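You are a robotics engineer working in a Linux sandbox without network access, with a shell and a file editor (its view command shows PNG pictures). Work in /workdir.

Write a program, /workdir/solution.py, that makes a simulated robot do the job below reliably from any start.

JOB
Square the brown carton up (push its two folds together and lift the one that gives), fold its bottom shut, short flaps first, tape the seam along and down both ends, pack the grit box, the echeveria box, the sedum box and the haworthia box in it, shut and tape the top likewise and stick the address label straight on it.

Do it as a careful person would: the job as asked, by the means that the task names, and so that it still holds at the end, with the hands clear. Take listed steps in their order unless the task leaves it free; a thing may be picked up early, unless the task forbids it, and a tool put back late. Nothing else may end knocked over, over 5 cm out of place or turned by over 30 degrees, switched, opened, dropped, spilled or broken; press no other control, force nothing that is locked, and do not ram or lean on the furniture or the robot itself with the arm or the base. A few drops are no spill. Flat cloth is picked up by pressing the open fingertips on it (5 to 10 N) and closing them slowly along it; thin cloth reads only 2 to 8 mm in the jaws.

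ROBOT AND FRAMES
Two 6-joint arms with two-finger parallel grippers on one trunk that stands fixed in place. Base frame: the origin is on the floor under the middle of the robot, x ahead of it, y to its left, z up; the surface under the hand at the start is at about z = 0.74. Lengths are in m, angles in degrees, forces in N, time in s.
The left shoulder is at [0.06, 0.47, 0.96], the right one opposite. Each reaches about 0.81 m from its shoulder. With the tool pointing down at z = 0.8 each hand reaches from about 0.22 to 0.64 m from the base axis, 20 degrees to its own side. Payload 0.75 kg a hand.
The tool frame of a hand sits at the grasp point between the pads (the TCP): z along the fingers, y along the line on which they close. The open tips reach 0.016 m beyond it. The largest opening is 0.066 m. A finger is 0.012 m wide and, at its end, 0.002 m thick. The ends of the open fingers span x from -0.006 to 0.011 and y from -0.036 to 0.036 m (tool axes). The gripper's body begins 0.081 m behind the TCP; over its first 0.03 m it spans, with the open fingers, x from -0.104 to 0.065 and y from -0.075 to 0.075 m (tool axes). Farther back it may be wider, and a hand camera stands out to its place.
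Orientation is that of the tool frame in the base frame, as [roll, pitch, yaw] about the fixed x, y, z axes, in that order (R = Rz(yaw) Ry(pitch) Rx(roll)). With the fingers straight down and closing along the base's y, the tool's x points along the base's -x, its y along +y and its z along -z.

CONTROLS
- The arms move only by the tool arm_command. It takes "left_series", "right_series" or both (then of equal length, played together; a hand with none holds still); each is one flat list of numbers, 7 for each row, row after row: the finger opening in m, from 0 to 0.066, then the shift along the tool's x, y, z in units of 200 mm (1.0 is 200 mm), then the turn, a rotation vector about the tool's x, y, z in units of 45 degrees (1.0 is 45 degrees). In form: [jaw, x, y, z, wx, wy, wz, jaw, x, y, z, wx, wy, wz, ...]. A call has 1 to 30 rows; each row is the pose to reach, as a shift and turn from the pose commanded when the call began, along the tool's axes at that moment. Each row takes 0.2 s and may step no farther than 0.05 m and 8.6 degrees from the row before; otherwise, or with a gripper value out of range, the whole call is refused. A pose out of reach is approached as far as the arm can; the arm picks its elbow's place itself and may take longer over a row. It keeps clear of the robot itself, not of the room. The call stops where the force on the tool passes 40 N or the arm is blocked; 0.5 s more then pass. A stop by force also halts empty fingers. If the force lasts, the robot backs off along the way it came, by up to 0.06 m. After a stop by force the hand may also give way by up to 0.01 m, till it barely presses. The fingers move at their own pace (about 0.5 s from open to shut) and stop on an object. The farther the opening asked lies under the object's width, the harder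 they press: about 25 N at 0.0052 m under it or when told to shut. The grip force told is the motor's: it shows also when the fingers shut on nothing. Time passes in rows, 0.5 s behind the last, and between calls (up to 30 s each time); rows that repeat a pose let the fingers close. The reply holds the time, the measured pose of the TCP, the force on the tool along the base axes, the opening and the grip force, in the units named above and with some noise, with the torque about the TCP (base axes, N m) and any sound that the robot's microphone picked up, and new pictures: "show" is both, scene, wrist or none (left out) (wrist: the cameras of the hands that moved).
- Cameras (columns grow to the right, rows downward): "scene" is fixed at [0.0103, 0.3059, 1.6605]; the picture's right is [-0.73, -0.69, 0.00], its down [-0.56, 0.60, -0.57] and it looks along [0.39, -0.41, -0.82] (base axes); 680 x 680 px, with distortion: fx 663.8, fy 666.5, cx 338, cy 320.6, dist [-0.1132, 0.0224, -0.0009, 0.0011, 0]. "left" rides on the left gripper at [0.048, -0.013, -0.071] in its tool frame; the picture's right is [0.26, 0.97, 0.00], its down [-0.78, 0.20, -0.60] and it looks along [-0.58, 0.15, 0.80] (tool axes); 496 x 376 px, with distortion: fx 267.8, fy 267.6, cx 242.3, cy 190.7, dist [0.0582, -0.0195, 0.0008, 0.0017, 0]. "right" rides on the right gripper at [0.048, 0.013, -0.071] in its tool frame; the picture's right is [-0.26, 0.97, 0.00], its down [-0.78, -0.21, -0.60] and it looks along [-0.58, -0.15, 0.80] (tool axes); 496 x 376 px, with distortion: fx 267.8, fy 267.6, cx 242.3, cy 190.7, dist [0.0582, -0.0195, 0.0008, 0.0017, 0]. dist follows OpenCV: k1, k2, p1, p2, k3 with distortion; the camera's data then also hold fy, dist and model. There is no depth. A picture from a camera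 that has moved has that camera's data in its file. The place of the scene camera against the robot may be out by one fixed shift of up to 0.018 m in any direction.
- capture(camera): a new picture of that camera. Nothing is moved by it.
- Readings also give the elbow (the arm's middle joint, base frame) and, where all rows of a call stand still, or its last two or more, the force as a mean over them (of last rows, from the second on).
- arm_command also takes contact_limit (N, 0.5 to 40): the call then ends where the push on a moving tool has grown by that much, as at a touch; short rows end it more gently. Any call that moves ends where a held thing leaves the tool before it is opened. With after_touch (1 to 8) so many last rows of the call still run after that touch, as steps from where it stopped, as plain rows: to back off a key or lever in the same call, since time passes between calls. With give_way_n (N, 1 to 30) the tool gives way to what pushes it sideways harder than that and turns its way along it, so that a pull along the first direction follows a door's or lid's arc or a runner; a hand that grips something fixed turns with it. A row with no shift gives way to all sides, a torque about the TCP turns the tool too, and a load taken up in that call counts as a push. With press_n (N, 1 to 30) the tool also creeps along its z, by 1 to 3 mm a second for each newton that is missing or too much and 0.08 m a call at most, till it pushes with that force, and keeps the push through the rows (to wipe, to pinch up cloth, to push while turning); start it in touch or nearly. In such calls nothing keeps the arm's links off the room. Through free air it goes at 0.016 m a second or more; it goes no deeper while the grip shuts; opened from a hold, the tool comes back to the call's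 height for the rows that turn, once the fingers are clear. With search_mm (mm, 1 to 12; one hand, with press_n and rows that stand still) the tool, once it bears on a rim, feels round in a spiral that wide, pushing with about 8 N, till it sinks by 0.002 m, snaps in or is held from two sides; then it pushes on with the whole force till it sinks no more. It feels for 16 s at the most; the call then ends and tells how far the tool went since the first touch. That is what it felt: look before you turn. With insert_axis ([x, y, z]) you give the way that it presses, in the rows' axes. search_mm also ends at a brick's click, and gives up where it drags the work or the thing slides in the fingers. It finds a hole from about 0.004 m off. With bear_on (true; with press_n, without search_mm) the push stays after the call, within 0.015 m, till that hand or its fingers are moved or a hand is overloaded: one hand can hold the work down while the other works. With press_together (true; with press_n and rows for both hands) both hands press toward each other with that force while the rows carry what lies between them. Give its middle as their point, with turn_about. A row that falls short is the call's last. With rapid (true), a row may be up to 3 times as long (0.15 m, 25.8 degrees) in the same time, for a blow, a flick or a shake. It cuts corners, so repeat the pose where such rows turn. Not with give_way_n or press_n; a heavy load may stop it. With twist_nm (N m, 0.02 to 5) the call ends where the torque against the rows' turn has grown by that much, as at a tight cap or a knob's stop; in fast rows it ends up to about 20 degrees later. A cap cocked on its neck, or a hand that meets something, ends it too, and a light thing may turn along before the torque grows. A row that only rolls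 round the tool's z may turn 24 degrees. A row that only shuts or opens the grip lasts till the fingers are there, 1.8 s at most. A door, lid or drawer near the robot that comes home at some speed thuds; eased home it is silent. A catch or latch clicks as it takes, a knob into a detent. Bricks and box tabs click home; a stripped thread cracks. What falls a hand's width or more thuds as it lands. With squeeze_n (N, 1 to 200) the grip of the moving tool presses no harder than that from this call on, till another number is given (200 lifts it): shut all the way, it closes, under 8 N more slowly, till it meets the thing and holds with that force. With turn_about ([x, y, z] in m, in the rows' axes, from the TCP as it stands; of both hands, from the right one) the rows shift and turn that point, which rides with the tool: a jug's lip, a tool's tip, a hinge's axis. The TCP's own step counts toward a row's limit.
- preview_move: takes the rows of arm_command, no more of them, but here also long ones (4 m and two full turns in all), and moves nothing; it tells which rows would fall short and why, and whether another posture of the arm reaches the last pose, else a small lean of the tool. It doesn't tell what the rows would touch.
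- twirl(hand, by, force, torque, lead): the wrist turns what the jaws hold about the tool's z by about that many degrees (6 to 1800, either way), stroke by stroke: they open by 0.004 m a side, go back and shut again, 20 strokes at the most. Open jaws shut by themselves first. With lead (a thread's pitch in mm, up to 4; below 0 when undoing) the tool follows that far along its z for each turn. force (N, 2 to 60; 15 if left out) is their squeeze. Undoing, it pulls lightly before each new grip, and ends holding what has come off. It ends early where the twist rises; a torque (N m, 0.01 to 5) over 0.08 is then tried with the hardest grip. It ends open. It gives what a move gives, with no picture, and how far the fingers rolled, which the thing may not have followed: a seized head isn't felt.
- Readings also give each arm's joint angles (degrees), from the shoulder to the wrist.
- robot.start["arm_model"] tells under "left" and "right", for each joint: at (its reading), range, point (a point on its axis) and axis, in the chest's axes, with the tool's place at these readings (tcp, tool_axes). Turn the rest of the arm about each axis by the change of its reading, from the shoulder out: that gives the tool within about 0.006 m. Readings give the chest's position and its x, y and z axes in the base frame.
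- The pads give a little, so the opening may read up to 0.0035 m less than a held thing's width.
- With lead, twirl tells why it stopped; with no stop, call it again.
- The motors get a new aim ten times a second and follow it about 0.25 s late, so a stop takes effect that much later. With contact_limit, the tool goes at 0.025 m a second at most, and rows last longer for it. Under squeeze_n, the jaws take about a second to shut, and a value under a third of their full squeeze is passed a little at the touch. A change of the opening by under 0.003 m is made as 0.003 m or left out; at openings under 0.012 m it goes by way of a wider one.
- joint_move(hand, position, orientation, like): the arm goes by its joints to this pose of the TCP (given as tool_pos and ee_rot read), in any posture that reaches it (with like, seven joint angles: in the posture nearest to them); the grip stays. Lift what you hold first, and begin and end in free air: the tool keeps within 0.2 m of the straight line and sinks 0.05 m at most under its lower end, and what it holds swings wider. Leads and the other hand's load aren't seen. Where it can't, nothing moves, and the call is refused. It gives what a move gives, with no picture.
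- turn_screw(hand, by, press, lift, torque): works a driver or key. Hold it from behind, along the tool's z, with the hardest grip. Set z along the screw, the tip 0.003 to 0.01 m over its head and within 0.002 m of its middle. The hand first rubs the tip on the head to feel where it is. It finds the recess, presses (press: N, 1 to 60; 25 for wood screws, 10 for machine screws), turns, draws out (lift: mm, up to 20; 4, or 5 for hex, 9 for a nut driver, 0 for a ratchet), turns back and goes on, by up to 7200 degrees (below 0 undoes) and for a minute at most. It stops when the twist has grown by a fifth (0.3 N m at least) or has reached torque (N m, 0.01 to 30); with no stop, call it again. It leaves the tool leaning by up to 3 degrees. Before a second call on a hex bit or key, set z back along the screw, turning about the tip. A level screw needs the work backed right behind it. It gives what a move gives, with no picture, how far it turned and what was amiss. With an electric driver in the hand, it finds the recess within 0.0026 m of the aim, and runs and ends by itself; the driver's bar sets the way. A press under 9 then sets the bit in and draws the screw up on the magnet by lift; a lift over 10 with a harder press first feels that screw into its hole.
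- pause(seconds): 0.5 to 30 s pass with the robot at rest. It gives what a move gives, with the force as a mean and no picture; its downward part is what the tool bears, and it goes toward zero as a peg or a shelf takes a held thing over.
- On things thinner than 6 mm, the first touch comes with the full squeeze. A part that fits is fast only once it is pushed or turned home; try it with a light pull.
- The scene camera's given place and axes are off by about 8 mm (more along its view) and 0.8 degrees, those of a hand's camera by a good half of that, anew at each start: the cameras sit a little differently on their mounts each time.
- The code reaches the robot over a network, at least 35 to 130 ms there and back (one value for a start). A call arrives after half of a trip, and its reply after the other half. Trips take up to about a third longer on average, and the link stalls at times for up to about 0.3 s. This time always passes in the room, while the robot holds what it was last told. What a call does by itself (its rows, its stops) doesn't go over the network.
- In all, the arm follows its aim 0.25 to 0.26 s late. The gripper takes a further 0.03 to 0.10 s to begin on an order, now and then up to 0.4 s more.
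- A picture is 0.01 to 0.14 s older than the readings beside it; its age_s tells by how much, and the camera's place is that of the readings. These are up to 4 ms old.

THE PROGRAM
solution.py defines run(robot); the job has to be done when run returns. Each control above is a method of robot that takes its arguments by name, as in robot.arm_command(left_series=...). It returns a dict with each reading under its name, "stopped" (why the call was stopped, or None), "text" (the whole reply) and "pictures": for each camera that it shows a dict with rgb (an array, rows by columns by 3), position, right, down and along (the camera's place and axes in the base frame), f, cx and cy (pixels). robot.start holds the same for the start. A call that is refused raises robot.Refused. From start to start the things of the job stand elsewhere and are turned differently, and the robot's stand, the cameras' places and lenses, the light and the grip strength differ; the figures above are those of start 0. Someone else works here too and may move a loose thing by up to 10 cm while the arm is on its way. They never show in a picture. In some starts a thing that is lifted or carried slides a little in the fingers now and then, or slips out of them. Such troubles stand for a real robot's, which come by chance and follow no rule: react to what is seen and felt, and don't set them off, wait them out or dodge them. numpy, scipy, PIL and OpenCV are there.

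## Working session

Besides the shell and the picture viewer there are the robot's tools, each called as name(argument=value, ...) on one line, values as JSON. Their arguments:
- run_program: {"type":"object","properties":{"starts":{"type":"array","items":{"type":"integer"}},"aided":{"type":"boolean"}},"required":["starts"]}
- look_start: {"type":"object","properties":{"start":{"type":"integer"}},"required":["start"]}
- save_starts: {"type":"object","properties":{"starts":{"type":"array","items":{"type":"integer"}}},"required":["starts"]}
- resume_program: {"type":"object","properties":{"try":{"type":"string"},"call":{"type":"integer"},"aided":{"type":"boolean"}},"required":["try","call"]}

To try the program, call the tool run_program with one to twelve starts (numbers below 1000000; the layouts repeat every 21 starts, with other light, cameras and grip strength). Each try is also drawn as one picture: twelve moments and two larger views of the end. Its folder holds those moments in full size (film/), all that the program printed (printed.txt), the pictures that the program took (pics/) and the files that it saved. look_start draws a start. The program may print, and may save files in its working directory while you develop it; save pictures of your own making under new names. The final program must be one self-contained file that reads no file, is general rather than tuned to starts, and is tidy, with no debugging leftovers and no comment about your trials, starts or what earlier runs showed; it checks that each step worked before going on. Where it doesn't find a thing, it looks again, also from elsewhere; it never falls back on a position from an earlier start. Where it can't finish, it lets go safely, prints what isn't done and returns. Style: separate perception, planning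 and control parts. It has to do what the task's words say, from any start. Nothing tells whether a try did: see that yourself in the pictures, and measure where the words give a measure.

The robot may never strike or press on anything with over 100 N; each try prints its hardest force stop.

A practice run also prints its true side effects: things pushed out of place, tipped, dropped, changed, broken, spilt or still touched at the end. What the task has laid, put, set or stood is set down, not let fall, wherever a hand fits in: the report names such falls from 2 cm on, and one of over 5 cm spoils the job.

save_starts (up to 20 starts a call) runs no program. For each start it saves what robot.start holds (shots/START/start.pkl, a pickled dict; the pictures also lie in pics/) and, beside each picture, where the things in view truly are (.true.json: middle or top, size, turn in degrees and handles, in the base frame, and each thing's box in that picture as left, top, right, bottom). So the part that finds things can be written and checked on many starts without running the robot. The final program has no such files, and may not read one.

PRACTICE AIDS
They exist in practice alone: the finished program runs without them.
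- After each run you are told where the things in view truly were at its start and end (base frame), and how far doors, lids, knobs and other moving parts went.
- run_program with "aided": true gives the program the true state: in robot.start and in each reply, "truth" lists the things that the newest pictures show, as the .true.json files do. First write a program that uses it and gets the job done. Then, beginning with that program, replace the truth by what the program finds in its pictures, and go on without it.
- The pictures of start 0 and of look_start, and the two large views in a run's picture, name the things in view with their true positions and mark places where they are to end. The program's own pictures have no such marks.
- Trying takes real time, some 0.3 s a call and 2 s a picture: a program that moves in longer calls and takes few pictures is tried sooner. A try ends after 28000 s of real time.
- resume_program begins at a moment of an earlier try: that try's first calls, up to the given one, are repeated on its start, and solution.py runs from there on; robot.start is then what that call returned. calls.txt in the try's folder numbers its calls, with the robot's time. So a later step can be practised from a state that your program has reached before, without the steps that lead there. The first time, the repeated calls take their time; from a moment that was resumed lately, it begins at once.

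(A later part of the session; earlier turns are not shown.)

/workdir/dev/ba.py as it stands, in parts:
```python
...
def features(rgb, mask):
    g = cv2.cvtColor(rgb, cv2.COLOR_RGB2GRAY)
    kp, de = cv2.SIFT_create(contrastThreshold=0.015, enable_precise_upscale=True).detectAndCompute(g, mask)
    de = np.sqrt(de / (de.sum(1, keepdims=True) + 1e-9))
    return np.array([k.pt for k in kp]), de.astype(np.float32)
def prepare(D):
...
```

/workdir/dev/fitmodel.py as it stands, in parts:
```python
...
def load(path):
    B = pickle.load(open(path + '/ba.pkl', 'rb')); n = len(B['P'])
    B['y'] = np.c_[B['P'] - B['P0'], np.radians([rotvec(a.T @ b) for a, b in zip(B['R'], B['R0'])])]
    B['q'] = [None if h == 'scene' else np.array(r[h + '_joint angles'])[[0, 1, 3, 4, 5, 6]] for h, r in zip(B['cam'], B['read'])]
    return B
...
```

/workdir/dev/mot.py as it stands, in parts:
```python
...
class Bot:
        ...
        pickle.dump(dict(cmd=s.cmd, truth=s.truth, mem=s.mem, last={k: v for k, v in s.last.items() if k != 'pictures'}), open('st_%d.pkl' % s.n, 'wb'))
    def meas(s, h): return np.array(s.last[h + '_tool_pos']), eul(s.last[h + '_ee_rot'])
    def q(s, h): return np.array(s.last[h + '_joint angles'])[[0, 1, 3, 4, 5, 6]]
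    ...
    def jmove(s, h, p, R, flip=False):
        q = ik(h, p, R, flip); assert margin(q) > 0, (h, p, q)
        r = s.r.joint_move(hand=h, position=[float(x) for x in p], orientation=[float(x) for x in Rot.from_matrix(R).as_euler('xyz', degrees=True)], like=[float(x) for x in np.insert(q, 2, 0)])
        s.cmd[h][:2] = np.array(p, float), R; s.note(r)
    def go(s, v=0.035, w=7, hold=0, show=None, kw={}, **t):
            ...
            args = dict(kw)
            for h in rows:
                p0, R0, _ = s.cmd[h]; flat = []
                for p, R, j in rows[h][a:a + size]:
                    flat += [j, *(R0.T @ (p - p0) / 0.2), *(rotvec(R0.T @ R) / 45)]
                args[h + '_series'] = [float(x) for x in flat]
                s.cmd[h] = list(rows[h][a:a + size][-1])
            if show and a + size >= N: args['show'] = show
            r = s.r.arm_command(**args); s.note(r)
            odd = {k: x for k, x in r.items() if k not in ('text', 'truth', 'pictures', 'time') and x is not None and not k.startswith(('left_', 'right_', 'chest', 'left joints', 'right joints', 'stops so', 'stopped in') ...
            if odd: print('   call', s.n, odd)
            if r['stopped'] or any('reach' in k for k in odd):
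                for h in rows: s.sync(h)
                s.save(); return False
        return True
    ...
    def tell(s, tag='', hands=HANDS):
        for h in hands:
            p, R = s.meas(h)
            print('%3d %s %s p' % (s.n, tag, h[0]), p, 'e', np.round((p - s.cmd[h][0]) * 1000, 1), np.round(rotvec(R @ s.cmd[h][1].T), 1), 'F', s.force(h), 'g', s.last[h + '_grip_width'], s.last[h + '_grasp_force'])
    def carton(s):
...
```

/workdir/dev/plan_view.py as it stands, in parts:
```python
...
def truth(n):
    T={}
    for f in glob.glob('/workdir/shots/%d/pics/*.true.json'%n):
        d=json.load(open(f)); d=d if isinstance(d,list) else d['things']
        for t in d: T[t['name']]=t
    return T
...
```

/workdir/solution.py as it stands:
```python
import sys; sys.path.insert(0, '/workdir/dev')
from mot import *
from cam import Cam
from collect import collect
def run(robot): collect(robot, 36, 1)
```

```bash
mkdir -p /workdir/src; cd /workdir; cat > src/0_head.py <<'EOF'
"""Erect a flat carton, tape its bottom, pack four boxes, tape its top and label it.

Lengths are in m, angles in degrees, forces in N; places are in the base frame.
The file has five parts: geometry, perception, planning, control and the job.
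"""
import itertools
import math
from dataclasses import dataclass, field, replace

import cv2
import numpy as np
from scipy.optimize import least_squares
from scipy.spatial.transform import Rotation

HANDS = ("left", "right")
TABLE = 0.74
OPEN = 0.066
TIP = 0.016


class Failure(Exception):
    """A step that could not be done."""
EOF
cat > src/1_geometry.py <<'EOF'
# ----------------------------------------------------------------------------
# Geometry and arm kinematics
# ----------------------------------------------------------------------------

def vec(*values):
    return np.array(values, float)


UP = vec(0, 0, 1)


def norm(v):
    return float(np.linalg.norm(v))


def unit(v):
    v = np.asarray(v, float)
    return v / np.linalg.norm(v, axis=-1, keepdims=True)


def sin(a):
    return math.sin(math.radians(a))


def cos(a):
    return math.cos(math.radians(a))


def wrap(a, period=360):
    return (a + period / 2) % period - period / 2


def heading(v):
    return math.degrees(math.atan2(v[1], v[0]))


def rx(a):
    return np.array([[1, 0, 0], [0, cos(a), -sin(a)], [0, sin(a), cos(a)]])


def ry(a):
    return np.array([[cos(a), 0, sin(a)], [0, 1, 0], [-sin(a), 0, cos(a)]])


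def rz(a):
    return np.array([[cos(a), -sin(a), 0], [sin(a), cos(a), 0], [0, 0, 1]])


def turn_of(R):
    return np.degrees(Rotation.from_matrix(R).as_rotvec())


def turned(v):
    return Rotation.from_rotvec(np.radians(v)).as_matrix()


def aim(yaw, lean, roll=0):
    """Tool pointing down, its tip leaned toward the azimuth `yaw`, rolled about itself."""
    return rz(yaw) @ ry(180 - lean) @ rz(roll)


def frame(z, y):
    """Axes with the given z, and y as near to the given y as can be."""
    z = unit(z)
    y = unit(y - z * np.dot(y, z))
    return np.column_stack([np.cross(y, z), y, z])


SIDE = {"left": -1, "right": 1}
SHOULDER = {"left": vec(0.06, 0.47, 0.96), "right": vec(0.06, -0.47, 0.96)}
UPPER_ARM, FOREARM, HAND, ARM_BEND = 0.30594, 0.3, 0.2, 11.31
JOINT_LOW = vec(-175, -104, 16, -175, -105, -175)
JOINT_HIGH = vec(175, 70, 178, 175, 126, 175)


def forward(hand, q):
    """TCP, tool axes, elbow and wrist for the six joint angles."""
    side = SIDE[hand]
    base = rz(side * q[0])
    elbow = SHOULDER[hand] + base @ ry(q[1] + ARM_BEND)[:, 2] * UPPER_ARM
    fore = base @ ry(q[1] + q[2])
    wrist = elbow + fore[:, 2] * FOREARM
    R = fore @ rz(side * q[3]) @ ry(q[4]) @ rz(side * q[5])
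    return wrist + R[:, 2] * HAND, R, elbow, wrist


def joint_axes(hand, q):
    """Direction of each joint's axis and a point on it."""
    side = SIDE[hand]
    _, R, elbow, wrist = forward(hand, q)
    base = rz(side * q[0])
    fore = base @ ry(q[1] + q[2])
    axes = [side * UP, base[:, 1], base[:, 1], side * fore[:, 2],
            (fore @ rz(side * q[3]))[:, 1], side * R[:, 2]]
    return np.array(axes), np.array([SHOULDER[hand]] * 2 + [elbow] + [wrist] * 3)


def inverse(hand, p, R, flipped=False):
    """Joint angles for a tool pose with either bend of the wrist; None if out of reach."""
    side = SIDE[hand]
    w = p - R[:, 2] * HAND - SHOULDER[hand]
    c = (w @ w - UPPER_ARM ** 2 - FOREARM ** 2) / (2 * UPPER_ARM * FOREARM)
    if c > 1:
        return None
    bend = math.acos(max(c, -1))
    lift = (math.atan2(math.hypot(w[0], w[1]), w[2])
            - math.atan2(FOREARM * math.sin(bend), UPPER_ARM + FOREARM * math.cos(bend)))
    yaw, q2, q3 = heading(w), math.degrees(lift) - ARM_BEND, math.degrees(bend) + ARM_BEND
    M = (rz(yaw) @ ry(q2 + q3)).T @ R
    q4, q6 = heading(M[:, 2]), heading((-M[2, 0], M[2, 1]))
    q5 = math.degrees(math.acos(min(1, max(-1, M[2, 2]))))
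    if flipped:
        q4, q5, q6 = wrap(q4 + 180), -q5, wrap(q6 + 180)
    return vec(side * yaw, q2, q3, side * q4, q5, side * q6)


def inverse_near(hand, p, R, near):
    """The joint angles that continue from `near` without a jump."""
    q = inverse(hand, p, R)
    if q is None:
        return None
    other = q * vec(1, 1, 1, 1, -1, 1) + vec(0, 0, 0, 180, 0, 180)
    return min((near + wrap(k - near) for k in (q, other)), key=lambda k: np.abs(k - near).sum())


def joint_margin(q):
    return -math.inf if q is None else float(min((q - JOINT_LOW).min(), (JOINT_HIGH - q).min()))


@dataclass
class Block:
    """A box in space: its middle, its axes and its three edge lengths."""
    centre: np.ndarray
    R: np.ndarray
    size: np.ndarray

    @property
    def yaw(self):
        return heading(self.R[:, 0])

    def at(self, *local):
        return self.centre + self.R @ vec(*local)

    def corners(self):
        signs = np.array(list(itertools.product((-0.5, 0.5), repeat=3)))
        return self.centre + (signs * self.size) @ self.R.T

    def distance(self, points):
        """Signed distance of each point from the box."""
        d = np.abs((points - self.centre) @ self.R) - self.size / 2
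        return np.linalg.norm(np.maximum(d, 0), axis=-1) + np.minimum(d.max(-1), 0)


@dataclass
class Goal:
    """A pose of the TCP, the opening of the fingers and the force to push with there."""
    p: np.ndarray
    R: np.ndarray
    jaw: float = None
    push: np.ndarray = field(default_factory=lambda: np.zeros(3))

    def shifted(self, shift, **changes):
        return replace(self, p=self.p + shift, **changes)

    @property
    def tip(self):
        return self.p + self.R[:, 2] * TIP


def tip_goal(tip, R, jaw=None, push=(0, 0, 0)):
    """The goal that puts the middle between the fingertips at `tip`."""
    return Goal(tip - R[:, 2] * TIP, R, jaw, vec(*push))
EOF
cat > src/2a_camera.py <<'EOF'
# ----------------------------------------------------------------------------
# Perception: cameras and self-calibration
# ----------------------------------------------------------------------------

class View:
    """One picture with its lens and its place; `p` and `R` hold the calibrated place."""

    def __init__(self, name, picture, joints=None):
        self.name, self.joints, self.rgb = name, joints, np.asarray(picture["rgb"])
        u, _, vt = np.linalg.svd(np.array([picture[k] for k in ("right", "down", "along")], float))
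        self.told = np.array(picture["position"], float), u @ vt
        self.p, self.R = self.told
        self.K = np.array([[picture["f"], 0, picture["cx"]],
                           [0, picture.get("fy", picture["f"]), picture["cy"]], [0, 0, 1.0]])
        self.dist = np.array(picture.get("dist", [0] * 5), float)
        self.free = np.ones(self.rgb.shape[:2], bool)

    def project(self, points):
        local = (np.asarray(points, float) - self.p) @ self.R.T
        x, y = np.moveaxis(local[..., :2] / np.maximum(local[..., 2:], 1e-4), -1, 0)
        k1, k2, p1, p2, k3 = self.dist
        r2 = np.minimum(x * x + y * y, 2.5)
        gain = 1 + r2 * (k1 + r2 * (k2 + r2 * k3))
        u = x * gain + 2 * p1 * x * y + p2 * (r2 + 2 * x * x)
        v = y * gain + p1 * (r2 + 2 * y * y) + 2 * p2 * x * y
        return np.stack([self.K[0, 0] * u + self.K[0, 2], self.K[1, 1] * v + self.K[1, 2]], -1)

    def bearings(self, pixels):
        """Unit rays in the camera's axes."""
        pixels = np.asarray(pixels, float)
        flat = cv2.undistortPoints(pixels.reshape(-1, 1, 2), self.K, self.dist).reshape(-1, 2)
        return unit(np.c_[flat, np.ones(len(flat))]).reshape(pixels.shape[:-1] + (3,))

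    def on_plane(self, pixels, z):
        rays = self.bearings(pixels) @ self.R
        return self.p + rays * ((z - self.p[2]) / rays[..., 2])[..., None]

    def sees(self, pixels):
        """Whether these pixels lie in the picture and are not hidden by the robot."""
        rows, columns = self.free.shape
        u, v = pixels[..., 0], pixels[..., 1]
        inside = (u > 1) & (u < columns - 2) & (v > 1) & (v < rows - 2)
        return inside & self.free[np.clip(v, 0, rows - 1).round().astype(int),
                                  np.clip(u, 0, columns - 1).round().astype(int)]

    def sample(self, pixels, image=None):
        """Interpolated values of the picture at a two-dimensional array of pixels."""
        pixels = np.clip(pixels, -1e4, 1e4).astype(np.float32)
        return cv2.remap(self.rgb if image is None else image, pixels[..., 0], pixels[..., 1],
                         cv2.INTER_LINEAR, borderMode=cv2.BORDER_REPLICATE)


class Calibration:
    """The offsets of the joint readings and of the cameras' mounts.

    They are found by a bundle adjustment over features that several pictures share.
    """
    SLOTS = {"left": slice(6, 12), "right": slice(18, 24), "scene": slice(24, 30)}
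    JOINTS = {"left": slice(0, 6), "right": slice(12, 18)}
    SPREAD = np.r_[np.tile([1.0, 0.3, 0.3, 3, 3, 3, 0.004, 0.004, 0.004, 0.25, 0.25, 0.25], 2),
                   [0.012] * 3, [0.8] * 3]

    def __init__(self):
        self.x = np.zeros(30)
        self.covariance = np.diag(self.SPREAD ** 2)
        self.landmarks = np.zeros((0, 3))

    def offsets(self, hand):
        return self.x[self.JOINTS[hand]]

    def place(self, view):
        """Give the view its true place; returns how that place varies with the unknowns."""
        p, R = view.told
        axes = np.eye(3)
        slope = np.zeros((6, 30))
        if view.name != "scene":
            q = view.joints + self.offsets(view.name)
            tcp_told, axes_told = forward(view.name, view.joints)[:2]
            tcp, axes = forward(view.name, q)[:2]
            change = axes @ axes_told.T
            p, R = tcp + change @ (p - tcp_told), R @ change.T
            directions, points = joint_axes(view.name, q)
            slope[:, self.JOINTS[view.name]] = np.radians(
                np.c_[np.cross(directions, p - points), directions].T)
        mount = self.x[self.SLOTS[view.name]]
        view.p, view.R = p + axes @ mount[:3], R @ turned(axes @ mount[3:]).T
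        slope[:, self.SLOTS[view.name]] = np.kron(np.diag([1, math.radians(1)]), axes)
        return slope

    def tool_spread(self, hand, q):
        """Standard error of the TCP's place at these joint angles."""
        directions, points = joint_axes(hand, q)
        slope = np.radians(np.cross(directions, forward(hand, q)[0] - points)).T
        block = self.covariance[self.JOINTS[hand], self.JOINTS[hand]]
        return math.sqrt(np.trace(slope @ block @ slope.T))

    def solve(self, views):
        marks = [find_features(view) for view in views]
        pairs = {(a, b): match_features(marks[a][1], marks[b][1])
                 for a in range(len(views)) for b in range(a)}
        for tolerance in (0.06, 0.01, 0.003):
            for view in views:
                self.place(view)
            tracks = link_features(views, marks, pairs, tolerance)
            if len(tracks) < 30:
                return
            self.adjust(views, marks, tracks, coarse=tolerance > 0.005)

    def adjust(self, views, marks, tracks, coarse):
        seen_by = np.array([v for track in tracks for v, _ in track])
        point_of = np.array([k for k, track in enumerate(tracks) for _ in track])
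        bearings = np.array([marks[v][0][i] for track in tracks for v, i in track])
        across = unit(np.cross(bearings, [0, 1, 0]))
        focal = np.array([views[v].K[0, 0] for v in seen_by])
        gauge = np.stack([across, np.cross(bearings, across)], 1) * focal[:, None, None]

        def per_point(values):
            total = np.zeros((len(tracks),) + values.shape[1:])
            np.add.at(total, point_of, values)
            return total

        points = None
        for step in range(14):
            slopes = np.array([self.place(view) for view in views])[seen_by]
            origins = np.array([view.p for view in views])[seen_by]
            planes = gauge @ np.array([view.R for view in views])[seen_by]
            if points is None:
                normal = planes.transpose(0, 2, 1) @ planes
                points = np.linalg.solve(per_point(normal) + np.eye(3),
                                         per_point(normal @ origins[..., None]))[..., 0]
            rays = points[point_of] - origins
            depth = np.linalg.norm(rays, axis=1)[:, None, None]
            rays = unit(rays)[:, None, :]
            error = (planes * rays).sum(2, keepdims=True)
            miss = np.linalg.norm(error[..., 0], axis=1)
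            weight = 1 / (1 + (miss / max(0.8, 30 * coarse * 0.6 ** step)) ** 2)[:, None, None]
            by_point = (planes - error * rays) / depth
            by_unknown = np.concatenate([-by_point, np.cross(planes, rays)], 2) @ slopes
            wp, wu = ((j * weight).transpose(0, 2, 1) for j in (by_point, by_unknown))
            soft = np.linalg.inv(per_point(wp @ by_point) + 100 * np.eye(3))
            link, pull = per_point(wu @ by_point), per_point(wp @ error)
            self.covariance = np.linalg.inv(
                (wu @ by_unknown).sum(0) - (link @ soft @ link.transpose(0, 2, 1)).sum(0)
                + np.diag(self.SPREAD ** -2))
            change = -self.covariance @ (((wu @ error).sum(0) - (link @ soft @ pull).sum(0))[:, 0]
                                         + self.x / self.SPREAD ** 2)
            self.x = self.x + change
            points = points - (soft @ (pull + link.transpose(0, 2, 1) @ change[:, None]))[..., 0]
        sure = (per_point(1.0 * (miss < 1)) >= 3) & (np.trace(soft, axis1=1, axis2=2) < 0.004 ** 2)
        self.landmarks = points[sure]
        for view in views:
            self.place(view)


def find_features(view):
    """Bearings and descriptors of the picture's SIFT features."""
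    sift = cv2.SIFT_create(contrastThreshold=0.015, enable_precise_upscale=True)
    keys, looks = sift.detectAndCompute(cv2.cvtColor(view.rgb, cv2.COLOR_RGB2GRAY),
                                        view.free.astype(np.uint8))
    if len(keys) < 2:
        return np.zeros((0, 3)), np.zeros((0, 128))
    return (view.bearings([key.pt for key in keys]),
            np.sqrt(looks / (looks.sum(1, keepdims=True) + 1e-9)))


def match_features(a, b):
    if min(len(a), len(b)) < 2:
        return np.zeros(0, int), np.zeros(0, int)
    likeness = a @ b.T
    mine, best = np.arange(len(a)), likeness.argmax(1)
    apart = np.sqrt(np.maximum(2 - 2 * np.partition(likeness, -2, axis=1)[:, -2:], 0))
    good = (likeness.argmax(0)[best] == mine) & (apart[:, 1] < 0.8 * apart[:, 0])
    return mine[good], best[good]


def link_features(views, marks, pairs, tolerance):
    """Chain the matches whose rays meet in the room into tracks of (view, feature)."""
    parent = {}

    def root(key):
        while parent.setdefault(key, key) != key:
            key = parent[key]
        return key

    for (a, b), (i, j) in pairs.items():
        ray_a, ray_b = marks[a][0][i] @ views[a].R, marks[b][0][j] @ views[b].R
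        base = views[b].p - views[a].p
        c = (ray_a * ray_b).sum(1)
        s = (ray_a @ base - c * (ray_b @ base)) / np.maximum(1 - c * c, 1e-9)
        t = s * c - ray_b @ base
        gap = np.linalg.norm(ray_a * s[:, None] - base - ray_b * t[:, None], axis=1)
        good = (np.minimum(s, t) > 0.08) & (np.maximum(s, t) < 2) & (gap < tolerance * (s + t))
        i, j = i[good], j[good]
        if tolerance > 0.02 and len(i) >= 10:
            flat = [m[:, :2] / m[:, 2:] for m in (marks[a][0][i], marks[b][0][j])]
            fits = cv2.findEssentialMat(*flat, np.eye(3), cv2.RANSAC, 0.999, 0.004)[1]
            fits = np.zeros(len(i), bool) if fits is None else fits.ravel() > 0
            i, j = i[fits], j[fits]
        if len(i) >= (10 if tolerance > 0.02 else 4):
            for x, y in zip(i, j):
                parent[root((a, x))] = root((b, y))
    tracks = {}
    for key in list(parent):
        tracks.setdefault(root(key), []).append(key)
    return [t for t in tracks.values() if len({v for v, _ in t}) > 0.8 * len(t)]
EOF
cat > dev/build.py <<'EOF'
import glob, sys
def source(): return '\n\n'.join(open(f).read().rstrip('\n') + '\n' for f in sorted(glob.glob('/workdir/src/*.py')))
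if __name__ == '__main__':
    text = source()
    for extra in sys.argv[1:]: text += '\n\n' + open(extra).read()
    open('/workdir/solution.py', 'w').write(text); compile(text, 'solution.py', 'exec')
EOF
cat > dev/lib.py <<'EOF'
import sys; sys.path.insert(0, '/workdir/dev')
import build as _b
exec(compile(_b.source(), 'all_src', 'exec'))
np.set_printoptions(precision=4, suppress=True, linewidth=190)
EOF
cat > tmp/t1.py <<'EOF'
import sys; sys.path.insert(0,'/workdir/dev')
from lib import *
import pickle, time, ba
d=pickle.load(open('runs/022_start13/data.pkl','rb')); D=d['D'][3:]; masks=ba.prepare(D)
cv2.imwrite('tmp/masks.png',np.hstack([masks['left'],masks['right']]))
V=[]
for x in D:
    h=x['cam']; v=View(h,x['pic'],None if h=='scene' else np.array(x['read'][h+'_joint angles'])[[0,1,3,4,5,6]])
    if h!='scene': v.free=masks[h]>0
    V.append(v)
t=time.time(); full=Calibration(); full.solve(V); print(time.time()-t, len(full.landmarks)); print(full.x.reshape(5,6)); print(np.sqrt(np.diag(full.covariance)).reshape(5,6))
pickle.dump(full.x,open('tmp/cal13.pkl','wb'))
rng=np.random.default_rng(0)
for n in (6,6,6,9,9,9,12,12):
    S=[V[0]]+[V[1+i] for i in rng.choice(36,n,False)]+[V[37+i] for i in rng.choice(36,n,False)]
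    c=Calibration(); t=time.time(); c.solve(S); out=[]
    for h in HANDS:
        Q=[v.joints for v in V if v.name==h]
        out+= [np.mean([norm(forward(h,q+c.offsets(h))[0]-forward(h,q+full.offsets(h))[0]) for q in Q])*1000, np.mean([c.tool_spread(h,q) for q in Q])*1000]
    print(n,'err/pred mm',np.round(out,1),'%.1fs'%(time.time()-t),len(c.landmarks))
EOF
python3 tmp/t1.py
```

```text
15.590427875518799 884
[[ 0.9531 -0.2235 -0.0256 -1.4217 -0.9595 -3.7927]
 [-0.0045  0.0006  0.0063 -0.1564 -0.163   0.0308]
 [ 0.8914 -0.3026 -0.0093 -3.7804  1.3289  0.9118]
 [ 0.0008 -0.0002 -0.0004 -0.1437  0.1073 -0.0093]
 [-0.009   0.0081 -0.003  -0.1512 -0.275  -0.1436]]
[[0.0127 0.031  0.0231 0.0095 0.006  0.2494]
 [0.0001 0.0002 0.0001 0.0166 0.0173 0.2485]
 [0.0157 0.0264 0.016  0.0061 0.0033 0.2489]
 [0.0001 0.0002 0.0001 0.0137 0.0142 0.2485]
 [0.0016 0.0012 0.0013 0.0855 0.0961 0.0657]]
6 err/pred mm [0.8 1.  1.  1. ] 1.5s 137
6 err/pred mm [1.2 1.6 1.9 1.4] 1.3s 41
6 err/pred mm [0.9 1.3 0.6 1.3] 1.5s 114
9 err/pred mm [0.8 0.7 0.6 0.6] 2.4s 277
9 err/pred mm [1.2 0.7 0.9 0.7] 2.3s 274
9 err/pred mm [0.7 0.8 1.1 0.8] 2.1s 185
12 err/pred mm [1.4 0.6 1.2 0.5] 2.9s 366
12 err/pred mm [0.4 0.6 0.4 0.5] 2.8s 281
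```

```bash
cd /workdir; cat > src/3a_body.py <<'EOF'
# ----------------------------------------------------------------------------
# Planning: the robot's shape, clearances and postures
# ----------------------------------------------------------------------------

def finger_points(jaw, side, depths=(0, 0.015, 0.035, 0.055, 0.075, 0.095)):
    """Points on the edges of one wedge-shaped finger, in the tool's axes."""
    return np.array([(0.0025 + sx * (0.006 + 0.305 * min(d, 0.075)),
                      side * (jaw / 2 + across), TIP - d)
                     for d in depths for sx in (-1, 1)
                     for across in (0.07 * d, 0.002 + 0.384 * min(d, 0.08))])


def grid_points(xs, ys, zs):
    return np.array(list(itertools.product(xs, ys, zs)), float)


RAIL = grid_points((-0.035, 0.015), np.linspace(-0.072, 0.072, 7), (-0.081, -0.115))
HOUSING = grid_points((-0.12, -0.09, -0.06), (-0.022, 0.022), (-0.1, -0.15))
LENS = grid_points((0.04, 0.066), (-0.024, 0.024), (-0.078, -0.1))


def body_spheres(hand, q, jaw):
    """Centres and radii of spheres that outline an arm and its gripper."""
    tcp, R, elbow, wrist = forward(hand, q)
    hard = np.vstack([finger_points(jaw, -1), finger_points(jaw, 1), RAIL, HOUSING, LENS])
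    links = np.vstack([np.linspace(tcp - 0.135 * R[:, 2], wrist, 3),
                       np.linspace(wrist, elbow, 8)[1:],
                       np.linspace(elbow, SHOULDER[hand], 6)[1:-1]])
    return (np.vstack([tcp + hard @ R.T, links]),
            np.r_[np.zeros(len(hard)), np.full(len(links), 0.04)])


def clearance(hand, q, jaw, obstacles, above_table=True):
    """Least distance between the arm and the obstacles."""
    points, radii = body_spheres(hand, q, jaw)
    gaps = [(block.distance(points) - radii).min() for block in obstacles]
    if above_table:
        gaps.append((points[:, 2] - radii).min() - TABLE)
    return min(gaps, default=1.0)


def arms_apart(q, jaw):
    """Least distance between the two arms."""
    (a, ra), (b, rb) = (body_spheres(hand, q[hand], jaw[hand]) for hand in HANDS)
    return (np.linalg.norm(a[:, None] - b, axis=2) - ra[:, None] - rb).min()


def follow(hand, goals, flipped):
    """Joint angles along the goals, beginning with the given bend of the wrist; None if the
    arm cannot follow them."""
    path = [inverse(hand, goals[0].p, goals[0].R, flipped)]
    for goal in densified(goals)[1:]:
        if path[-1] is None:
            return None
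        path.append(inverse_near(hand, goal.p, goal.R, path[-1]))
    return None if path[-1] is None else np.array(path)


def ease(path):
    """How comfortable a joint path is: degrees left to the limits and to the straight wrist."""
    if path is None:
        return -math.inf
    return min(min(joint_margin(q) for q in path) - 5, np.abs(path[:, 4]).min() - 6)


def best_posture(hand, goals):
    """The first joint angles of the easier way to follow the goals, and its ease."""
    paths = [follow(hand, goals, flipped) for flipped in (False, True)]
    path = max(paths, key=lambda path: min(ease(path), 20))
    return (None if path is None else path[0]), ease(path)


def steps_between(a, b, shift, turn):
    return max(1, math.ceil(norm(b.p - a.p) / shift - 1e-6),
               math.ceil(norm(turn_of(a.R.T @ b.R)) / turn - 1e-6))


def between(a, b, count):
    """`count` evenly spaced goals from just after a up to b."""
    turn = turn_of(a.R.T @ b.R)
    return [Goal(a.p + (b.p - a.p) * t, a.R @ turned(turn * t), b.jaw,
                 a.push + (b.push - a.push) * t) for t in np.arange(1, count + 1) / count]


def densified(goals, shift=0.03, turn=10):
    out = [goals[0]]
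    for a, b in zip(goals, goals[1:]):
        out += between(a, b, steps_between(a, b, shift, turn))
    return out


def hide_robot(view, q, jaw):
    """Mark the pixels of a view that the arms cover."""
    covered = np.zeros(view.free.shape, np.uint8)

    def cover(points):
        local = (points - view.p) @ view.R.T
        shown = local[:, 2] > np.maximum(0.004, 0.62 * np.hypot(local[:, 0], local[:, 1]))
        if shown.sum() > 2:
            cv2.fillConvexPoly(covered, cv2.convexHull(view.project(points[shown]).astype(int)), 1)

    ball = unit(grid_points((-1, 0.01, 1), (-1, 0.01, 1), (-1, 0.01, 1)))
    for hand in HANDS:
        tcp, R, elbow, wrist = forward(hand, q[hand])
        parts = []
        for side in (-1, 1):
            edges = finger_points(jaw[hand], side, np.linspace(0, 0.095, 20)).reshape(-1, 4, 3)
            parts.append(np.linspace(edges[:, :, None], edges[:, None], 8).reshape(-1, 3))
        if hand != view.name:
            parts += [RAIL, HOUSING, LENS]
            for a, b, radius in ((tcp - 0.125 * R[:, 2], wrist, 0.045), (wrist, elbow, 0.045),
                                 (elbow, SHOULDER[hand], 0.055)):
                cover((np.linspace(a, b, 6)[:, None] + radius * ball).reshape(-1, 3))
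        for part in parts:
            cover(tcp + part @ R.T)
    view.free = cv2.dilate(covered, np.ones((7, 7) if view.name == "scene" else (15, 15))) == 0
EOF
cat > src/4_control.py <<'EOF'
# ----------------------------------------------------------------------------
# Control
# ----------------------------------------------------------------------------

STIFFNESS = np.radians(vec(70, 200, 100, 15, 60, 8))
FRICTION_LAG = vec(0.2, 0.52, 0.35, 0.12, 0.11, 0.2)
SAG = vec(0, 0.17, 0.13, 0.7, 0.45, 0.9)
ROW_TIME = 0.2


def joint_torques(hand, q, force, point):
    axes, points = joint_axes(hand, q)
    return (axes * np.cross(point - points, force)).sum(1)


def gravity_torques(hand, q):
    _, R, elbow, wrist = forward(hand, q)
    links = ((7.8, 0.3 * SHOULDER[hand] + 0.7 * elbow, 2), (7.2, 0.4 * elbow + 0.6 * wrist, 4),
             (7.8, wrist + R @ vec(-0.012, 0, 0.085), 6))
    return sum(joint_torques(hand, q, -weight * UP, centre) * (np.arange(6) < joints)
               for weight, centre, joints in links)


@dataclass
class ArmState:
    goal: Goal          # where the tool truly is to be
    q: np.ndarray       # the true joint angles for that
    sent: Goal          # the pose that the robot was last told
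    drift: np.ndarray   # which way each joint last moved, from -1 to 1


class Arms:
    """Moves the arms to true poses, making up for offsets, sag, friction and softness."""

    def __init__(self, robot, calibration):
        self.robot, self.calibration = robot, calibration
        self.reading = dict(robot.start)
        self.load = {hand: None for hand in HANDS}
        self.state = {}
        for hand in HANDS:
            self.state[hand] = ArmState(None, None, self.read_pose(hand, OPEN), np.zeros(6))
            self.rest_here(hand)

    def call(self, name, **arguments):
        reply = getattr(self.robot, name)(**arguments)
        self.reading.update(reply)
        return reply

    def read_joints(self, hand):
        return np.delete(np.array(self.reading[hand + "_joint angles"], float), 2)

    def read_pose(self, hand, jaw=None):
        R = Rotation.from_euler("xyz", self.reading[hand + "_ee_rot"], degrees=True).as_matrix()
        return Goal(np.array(self.reading[hand + "_tool_pos"], float), R, jaw)

    def joints(self, hand):
        return self.read_joints(hand) + self.calibration.offsets(hand)

    def pose(self, hand):
        """Where the tool truly is."""
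        return Goal(*forward(hand, self.joints(hand))[:2], self.state[hand].sent.jaw)

    def goal(self, hand):
        return self.state[hand].goal

    def opening(self, hand):
        return self.reading[hand + "_grip_width"]

    def force(self, hand):
        return np.array(self.reading[hand + "_force"], float)

    def rest_here(self, hand):
        self.state[hand].goal, self.state[hand].q = self.pose(hand), self.joints(hand)

    def view(self, name, picture=None):
        """A new picture, placed by the calibration and with the arms marked in it."""
        if picture is None:
            picture = self.call("capture", camera=name)["pictures"][name]
        view = View(name, picture, None if name == "scene" else self.read_joints(name))
        self.calibration.place(view)
        hide_robot(view, {h: self.joints(h) for h in HANDS}, {h: self.opening(h) for h in HANDS})
        return view

    def pause(self, seconds):
        self.call("pause", seconds=seconds)

    def order(self, hand, q, push, drift):
        """The joint angles to ask for, so that the joints come to q."""
        tcp, R = forward(hand, q)[:2]
        torque = joint_torques(hand, q, push, tcp)
        if self.load[hand] is not None:
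            weight, centre = self.load[hand]
            torque = torque + joint_torques(hand, q, weight * UP, tcp + R @ centre)
        return (q - self.calibration.offsets(hand) - SAG * gravity_torques(hand, q)
                + FRICTION_LAG * drift + torque / STIFFNESS)

    def swing(self, hand, q):
        """Go to these joint angles through free air."""
        state = self.state[hand]
        drift = np.clip(state.drift + (q - state.q) / FRICTION_LAG, -1, 1)
        asked = self.order(hand, q, np.zeros(3), drift)
        p, R = forward(hand, asked)[:2]
        try:
            reply = self.call("joint_move", hand=hand, position=p.tolist(),
                              orientation=Rotation.from_matrix(R).as_euler("xyz", True).tolist(),
                              like=np.insert(asked, 2, 0).tolist())
        except self.robot.Refused:
            return False
        jaw = state.sent.jaw
        if reply["stopped"] or np.abs(self.joints(hand) - q).max() > 8:
            state.sent = self.read_pose(hand, jaw)
            self.rest_here(hand)
            return False
        self.state[hand] = ArmState(Goal(*forward(hand, q)[:2], jaw), q, Goal(p, R, jaw), drift)
        return True

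    def move(self, speed=0.15, spin=35, hold=1, options=None, **ways):
        """Lead the hands through their goals, together; False if they were stopped."""
        ways = {hand: way if isinstance(way, list) else [way] for hand, way in ways.items()}
        goals = {hand: [self.goal(hand)] for hand in ways}
        for k in range(max(map(len, ways.values()))):
            legs = {hand: (goals[hand][-1], way[min(k, len(way) - 1)])
                    for hand, way in ways.items()}
            count = max(steps_between(a, b, speed * ROW_TIME, spin * ROW_TIME)
                        for a, b in legs.values())
            for hand, (a, b) in legs.items():
                goals[hand] += between(a, b if b.jaw is not None else replace(b, jaw=a.jaw), count)
        states = {hand: self.states_for(hand, way[1:] + way[-1:] * hold)
                  for hand, way in goals.items()}
        rows = self.rows_for(states)
        size = math.ceil(len(rows) / math.ceil(len(rows) / 30))
        return all(self.play(rows[k:k + size], options or {}) for k in range(0, len(rows), size))

    def states_for(self, hand, goals):
        states = [self.state[hand]]
        for goal in goals:
            last = states[-1]
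            q = inverse_near(hand, goal.p, goal.R, last.q)
            if joint_margin(q) < -4:
                raise Failure(f"the {hand} arm cannot reach {np.round(goal.p, 3)}")
            drift = np.clip(last.drift + (q - last.q) / FRICTION_LAG, -1, 1)
            asked = np.clip(self.order(hand, q, goal.push, drift), JOINT_LOW + 1, JOINT_HIGH - 1)
            states.append(ArmState(goal, q, Goal(*forward(hand, asked)[:2], goal.jaw), drift))
        return states

    @staticmethod
    def rows_for(states):
        """One state of each moving arm a row; steps that are too long are divided."""
        rows = []
        for k in range(1, len(next(iter(states.values())))):
            count = max(steps_between(s[k - 1].sent, s[k].sent, 0.047, 8.2)
                        for s in states.values())
            parts = {hand: between(s[k - 1].sent, s[k].sent, count) for hand, s in states.items()}
            rows += [{hand: replace(states[hand][k], sent=parts[hand][i]) for hand in states}
                     for i in range(count)]
        return rows

    def play(self, rows, options):
        arguments = dict(options)
        for hand in rows[0]:
            start = self.state[hand].sent
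            arguments[hand + "_series"] = [
                float(value) for sent in (row[hand].sent for row in rows)
                for value in (sent.jaw, *((sent.p - start.p) @ start.R / 0.2),
                              *(turn_of(start.R.T @ sent.R) / 45))]
        reply = self.call("arm_command", **arguments)
        finished = not reply["stopped"] and not any("out of reach" in key for key in reply)
        for hand in rows[0]:
            way = [self.state[hand].sent] + [row[hand].sent for row in rows]
            self.state[hand] = rows[-1][hand]
            if not finished:
                here = self.read_pose(hand, way[-1].jaw)
                if "row's line" in (reply["stopped"] or ""):
                    here = replace(min(densified(way, 0.0005, 0.2),
                                       key=lambda sent: norm(sent.p - here.p)), jaw=here.jaw)
                self.state[hand].sent = here
                self.rest_here(hand)
        return finished

    def shift(self, hand, shift, **how):
        return self.move(**{hand: self.goal(hand).shifted(shift, push=np.zeros(3))}, **how)

    def grip(self, hand, jaw, squeeze=None, rows=3):
        options = {} if squeeze is None else {"squeeze_n": squeeze}
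        self.move(**{hand: replace(self.goal(hand), jaw=jaw)}, hold=rows, options=options)
        return self.opening(hand)
EOF
cat > dev/harness.py <<'EOF'
import pickle as _pk, types as _ty, sys as _sys, copyreg as _cr
np.set_printoptions(precision=4, suppress=True, linewidth=170)
_G = globals()
class _P(_pk.Pickler):
    def persistent_id(s, o):
        if o is DEV.robot: return 'robot'
        if isinstance(o, type) and _G.get(o.__name__) is o and o.__module__ == Goal.__module__: return 'cls:' + o.__name__
class _U(_pk.Unpickler):
    def persistent_load(s, k): return DEV.robot if k == 'robot' else _G[k[4:]]
DEV = _ty.SimpleNamespace(robot=None, n=0, truth={}, root=None, mem={})
def dev_save():
    with open('st_%d.pkl' % DEV.n, 'wb') as f: _P(f).dump((DEV.root, DEV.truth, DEV.mem))
def dev_load(robot, run, n):
    DEV.robot = robot; DEV.n = n
    DEV.root, DEV.truth, DEV.mem = _U(open('/workdir/runs/%s/st_%d.pkl' % (run, n), 'rb')).load(); return DEV.root
def dev_note(r):
    for t in r.get('truth') or []: DEV.truth[t['name'].replace('brown carton ', '')] = dict(t, n=DEV.n)
_call = Arms.call
def _dev_call(self, name, **kw):
    if DEV.root is not None: dev_save()
    try: r = _call(self, name, **kw)
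    except Exception as e: print('   REFUSED', name, str(e)[:200]); raise
    DEV.n += 1; dev_note(r); self.reading.pop('pictures', None); self.reading.pop('truth', None)
    odd = {k: x for k, x in r.items() if k not in ('text', 'truth', 'pictures', 'time', 'taken') and x is not None and not k.startswith(('left_', 'right_', 'chest', 'left joints', 'right joints', 'stops so', 'stopped in'))}
    if odd: print('   call', DEV.n, str(odd)[:150])
    return r
Arms.call = _dev_call
def from_old(robot, run, n):
    """take over a state of the first exploration scripts (start 13)"""
    st = _pk.load(open('/workdir/runs/%s/st_%d.pkl' % (run, n), 'rb')); DEV.robot = robot; DEV.n = n; DEV.truth = st['truth']
    cal = Calibration(); cal.x = _pk.load(open('/workdir/tmp/cal13.pkl', 'rb'))
    a = Arms(_ty.SimpleNamespace(start=st['last']), cal); a.robot = robot
    for h in HANDS: a.state[h].sent = Goal(*st['cmd'][h]); a.rest_here(h)
    DEV.root = a; return a
def tube():
    t = DEV.truth; L, R_ = vec(*t['left wall']['centre']), vec(*t['right wall']['centre'])
    X = unit(R_ - L); Z = -vec(*t['left wall']['axis']); Z = unit(Z - X * (Z @ X))
    return (L + R_) / 2, np.column_stack([X, np.cross(Z, X), Z])
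def flaps(which=''):
    return ' '.join('%s=%d%s' % (''.join(w[0] for w in k.split()), round(t['now']), '' if DEV.n - t.get('n', 0) < 1 else '?') for k, t in sorted(DEV.truth.items()) if 'now' in t and (which in k or k == 'left wall'))
def tell(a, tag='', hands=HANDS, which=''):
    c, K = tube()
    print(DEV.n, tag, *['%s e%s F%s' % (h[0].upper(), np.round((a.pose(h).p - a.goal(h).p) * 1000).astype(int), np.round(a.force(h)).astype(int)) for h in hands], np.round(c, 3), 'yaw %.0f Z%s' % (heading(K[:, 0]), np.round(K[:, 2], 2)), flaps(which))
def reach(a, h, goals):
    q, e = best_posture(h, goals); print('   reach', h, np.round(q) if q is not None else None, round(e, 1)); assert e > -8; assert a.swing(h, q)
EOF
cat > tmp/e.py <<'EOF'
def roll(a, c, K, turn, section, at, gamma=25, F=7, lift=0.008, log=lambda t: None):
    K1 = K @ rx(turn); u = unit(K.T @ UP + K1.T @ UP); X = vec(1, 0, 0)
    def hands(c, K, gap, F=0):
        out = {}
        for h in HANDS:
            s = SIDE[h]; z = -s * X * cos(gamma) - u * sin(gamma); x = -u * cos(gamma) + s * X * sin(gamma)
            out[h] = tip_goal(c + K @ vec(s * (0.1135 + gap), *at), K @ np.column_stack([x, np.cross(z, x), z]), OPEN, -s * F * K[:, 0])
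        return out
    def at_angle(t, lift):
        Ki = K @ rx(t); ci = c.copy(); ci[2] = TABLE + lift - min((Ki @ vec(0, *q))[2] for q in section); return ci, Ki
    way = [hands(*at_angle(turn * i / 12, lift), 0, F) for i in range(13)]
    H = hands(c, K, 0.025)
    for h in HANDS: reach(a, h, [H[h].shifted(UP * 0.12), H[h]] + [w[h] for w in way])
    a.move(**H); log('beside')
    a.move(**hands(c, K, 0), speed=0.04); log('touch')
    a.move(**hands(c, K, 0, F), hold=2); log('squeeze')
    a.move(**{h: [w[h] for w in way[:7]] for h in H}, speed=0.07, spin=20); log('half'); a.view('scene')
    a.move(**{h: [w[h] for w in way[7:]] for h in H}, speed=0.07, spin=20); log('turned')
    a.move(**hands(*at_angle(turn, -0.002), 0, F), speed=0.025); log('down')
    a.move(**{h: [hands(*at_angle(turn, -0.002), 0)[h], hands(*at_angle(turn, 0), 0.03)[h]] for h in H}, speed=0.05); log('free')
def run(robot):
    a = from_old(robot, '019_start13', 40)
    a.shift('right', vec(0, -0.1, 0.06)); tell(a, 'away')
    c, K = tube()
    roll(a, c, K, -90, [(y, z) for y in (-0.079, 0.079) for z in (-0.123, 0.123)], (-0.025, -0.005), log=lambda t: tell(a, t, which='top'))
    a.view('scene'); a.view('left'); a.view('right'); dev_save()
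EOF
python3 dev/build.py dev/harness.py tmp/e.py
```

```text
(no output)
```

resume_program(try="019_start13", call=40, aided=true)

```text
start 13: the program ran to its end; ended at 153 s after 14 calls; force stops 1, the hardest at 40 N; side effects: none; picture: runs/023_start13/film.png
truly, at the start (base frame, m): brown carton middle [0.43, -0.155, 0.742], turned -90.0 degrees; grit box middle [0.615, -0.047, 0.756], turned 151.0 degrees; brown carton inside top [0.388, -0.155, 0.818], turned -90.0 degrees; echeveria box middle [0.28, 0.183, 0.76], turned 100.0 degrees; sedum box middle [0.469, 0.041, 0.76], turned 115.0 degrees; haworthia box middle [0.427, 0.211, 0.76], turned -160.0 degrees; address label middle [0.578, 0.07, 0.815], turned -90.0 degrees; brown carton left bottom flap middle [0.348, -0.12, 0.748], turned to 0.0 degrees (shut 90.0, open 0.0); brown carton front bottom flap middle [0.344, -0.155, 0.742], turned to 0.0 degrees (shut 90.0, open 0.0); brown carton left wall middle [0.43, -0.12, 0.748], turned to 2.0 degrees (shut 90.0, open 0.0); brown carton left top flap middle [0.512, -0.12, 0.748], turned to 0.0 degrees (shut 90.0, open 0.0); brown carton back bottom flap middle [0.344, -0.305, 0.751], turned to 0.0 degrees (shut 90.0, open 0.0); brown carton front top flap middle [0.516, -0.155, 0.742], turned to 0.0 degrees (shut 90.0, open 0.0); brown carton back wall middle [0.43, -0.305, 0.751], turned to 178.0 degrees (shut 90.0, open 0.0); brown carton right bottom flap middle [0.347, -0.34, 0.744], turned to -0.0 degrees (shut 90.0, open 0.0); brown carton right wall middle [0.43, -0.34, 0.744], turned to 2.0 degrees (shut 90.0, open 0.0)
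truly, at the end (base frame, m): brown carton middle [0.387, -0.072, 0.762], turned -83.0 degrees; grit box middle [0.615, -0.047, 0.756], turned 151.0 degrees; echeveria box middle [0.28, 0.183, 0.76], turned 100.0 degrees; sedum box middle [0.493, 0.074, 0.76], turned 113.0 degrees; haworthia box middle [0.427, 0.211, 0.76], turned -160.0 degrees; address label middle [0.578, 0.07, 0.815], turned -90.0 degrees; brown carton left top flap middle [0.448, 0.013, 0.847], turned to 7.5 degrees (shut 90.0, open 0.0); brown carton right top flap middle [0.474, -0.204, 0.839], turned to 0.2 degrees (shut 90.0, open 0.0); brown carton right wall middle [0.394, -0.214, 0.827], turned to 68.7 degrees (shut 90.0, open 0.0); brown carton left wall middle [0.366, 0.008, 0.837], turned to 68.7 degrees (shut 90.0, open 0.0); brown carton front top flap middle [0.472, -0.062, 0.775], turned to -0.3 degrees (shut 90.0, open 0.0); brown carton back top flap middle [0.458, -0.124, 0.915], turned to -0.1 degrees (shut 90.0, open 0.0); brown carton right bottom flap middle [0.313, -0.223, 0.815], turned to -0.0 degrees (shut 90.0, open 0.0); brown carton back wall middle [0.373, -0.134, 0.902], turned to 111.3 degrees (shut 90.0, open 0.0); label feeder middle [0.611, 0.07, 0.777], turned -90.0 degrees; brown carton left bottom flap middle [0.285, -0.002, 0.825], turned to 0.0 degrees (shut 90.0, open 0.0)
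truly, parts that move: brown carton left bottom flap turns from 90 (shut) to 0 (open) degrees: 0 at the start, 0 to 0 on the way, 0 at the end; brown carton front bottom flap turns from 90 (shut) to 0 (open) degrees: 0 at the start, 0 to 1.3 on the way, 1.3 at the end; brown carton left wall turns from 90 (shut) to 0 (open) degrees: 2 at the start, 2 to 89.6 on the way, 68.7 at the end; brown carton left top flap turns from 90 (shut) to 0 (open) degrees: 0 at the start, 0 to 7.7 on the way, 7.5 at the end; brown carton back bottom flap turns from 90 (shut) to 0 (open) degrees: 0 at the start, 0 to 0.2 on the way, 0.2 at the end; brown carton front top flap turns from 90 (shut) to 0 (open) degrees: 0 at the start, -0.3 to 2.7 on the way, -0.3 at the end; brown carton back wall turns from 90 (shut) to 0 (open) degrees: 178 at the start, 90.4 to 178 on the way, 111.3 at the end; brown carton right bottom flap turns from 90 (shut) to 0 (open) degrees: -0 at the start, -0 to -0 on the way, -0 at the end
41 away L e[0 0 0] F[ 0 -1  0] R e[4 1 7] F[5 1 1] [ 0.427 -0.133  0.819] yaw -95 Z[ 1.   -0.08  0.  ] bbf=0 btf=-3 bw=91 fbf=1? ftf=0? lbf=0 ltf=8 lw=89 rbf=0 rtf=0 rw=89
   reach left [ 39.  24. 102. -69. -38.   4.] 4.4
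   reach right [  2.   3. 136. -83. -61.  -5.] 15.8
44 beside L e[ 2 -1  2] F[-3  3  3] R e[ 2  1 -1] F[-2  0  3] [ 0.427 -0.133  0.819] yaw -95 Z[ 1.   -0.08  0.  ] btf=-3 ftf=0? ltf=8 lw=89 rtf=0
45 touch L e[3 2 1] F[-3  3  2] R e[ 1 -3 -2] F[-2 -2  2] [ 0.429 -0.13   0.819] yaw -94 Z[ 1.   -0.06  0.  ] btf=-3 ftf=0 ltf=8 lw=90 rtf=0
46 squeeze L e[4 1 2] F[-3 13  2] R e[ 1 -2 -1] F[ -3 -10   2] [ 0.429 -0.13   0.819] yaw -94 Z[ 1.   -0.06  0.  ] btf=-3 ftf=0 ltf=8 lw=90 rtf=0
47 half L e[-2 -4  5] F[-6 12  1] R e[1 2 1] F[-5 -8  1] [ 0.422 -0.126  0.829] yaw -93 Z[ 1.   -0.06 -0.08] btf=-3 ftf=0 ltf=8 lw=89 rtf=0
49 turned L e[ -7 -19  53] F[-6  7 19] R e[12 15 48] F[-8 -4 32] [ 0.411 -0.124  0.821] yaw -92 Z[ 1.   -0.03 -0.05] btf=3 ftf=3 ltf=8 lw=89 rtf=0
   call 50 {'stopped': 'stopped in row 3 (right hand): the force on the tool passed its limit at 40 N (the readings are from after the stop); the commanded pose 
50 down L e[0 0 0] F[ 5 -2  3] R e[0 0 0] F[-1 -1  0] [ 0.412 -0.124  0.82 ] yaw -92 Z[ 1.   -0.04 -0.04] btf=1 ftf=2 ltf=8 lw=89 rtf=0
51 free L e[ 4  0 24] F[ 3 -1  0] R e[ 5 -2 13] F[1 0 2] [ 0.384 -0.108  0.831] yaw -83 Z[0.99 0.12 0.09] btf=0 ftf=0 ltf=8 lw=69 rtf=0
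```

```bash
cd /workdir
cat > tmp/ops.py <<'EOF'
def roll(a, c, K, turn, E, P, goal_xy, goal_yaw, lean=55, F=6, log=lambda t: None):
    """E: edge that stays on the table, P: where the tips hold, both (y, z) in the carton's axes"""
    E, P = vec(0, *E), vec(0, *P); r = norm(P - E)
    def hands(p, X, gap=0, F=F):
        return {h: tip_goal(p + X * SIDE[h] * (0.1135 + gap), aim(heading(-SIDE[h] * X), lean, 180), 0.0, -SIDE[h] * F * X) for h in HANDS}
    X0 = K[:, 0]; p0 = c + K @ P
    K1 = rz(goal_yaw - heading(X0)) @ K @ rx(turn); X1 = K1[:, 0]; last = K1 @ (P - E); ahead = unit(last * vec(1, 1, 0)); end = math.degrees(math.acos(last[2] / r))
    p1 = vec(*goal_xy, 0) + K1 @ P; p1[2] = TABLE + last[2]
    stick = min(end, 32); foot = p1 - ahead * r * sin(stick); foot[2] = TABLE
    top = foot + UP * (r + 0.003)
    rise = [hands(p0 + vec(*(top - p0)[:2] * t * t, (top - p0)[2] * t), unit(X0 + (X1 - X0) * t)) for t in np.linspace(0.1, 1, 10)]
    fall = [hands(foot + ahead * r * sin(min(t, stick)) + UP * (r * cos(t) - 0.002), X1) for t in np.linspace(0, end, 10)]
    H = hands(p0, X0, 0.025, 0)
    for h in HANDS: reach(a, h, [H[h].shifted(UP * 0.12), H[h]] + [w[h] for w in rise + fall])
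    a.move(**H); log('beside')
    a.move(**{h: [hands(p0, X0, 0, 0)[h], hands(p0, X0)[h]] for h in HANDS}, speed=0.04, hold=2); log('squeeze')
    a.move(**{h: [w[h] for w in rise] for h in H}, speed=0.05, hold=3); log('hang'); a.view('scene')
    a.move(**{h: [w[h] for w in fall[:5]] for h in H}, speed=0.05); log('half')
    a.move(**{h: [w[h] for w in fall[5:]] for h in H}, speed=0.05); log('down')
    a.move(**{h: [hands(p1, X1, 0, 0)[h], hands(p1, X1, 0.03, 0)[h]] for h in H}, speed=0.05); log('free')
    a.move(**{h: a.goal(h).shifted(UP * 0.12 + X1 * SIDE[h] * 0.03) for h in H})
EOF
cat > tmp/e.py <<'EOF'
def run(robot):
    a = from_old(robot, '019_start13', 40)
    a.shift('right', vec(0, -0.1, 0.06))
    c, K = tube()
    roll(a, c, K, -90, (0.078, 0.123), (-0.025, -0.038), (0.40, -0.12), -90, log=lambda t: tell(a, t, which='top'))
    a.view('scene'); a.view('left'); a.view('right'); tell(a); dev_save()
EOF
python3 dev/build.py dev/harness.py tmp/ops.py tmp/e.py
```

```text
(no output)
```

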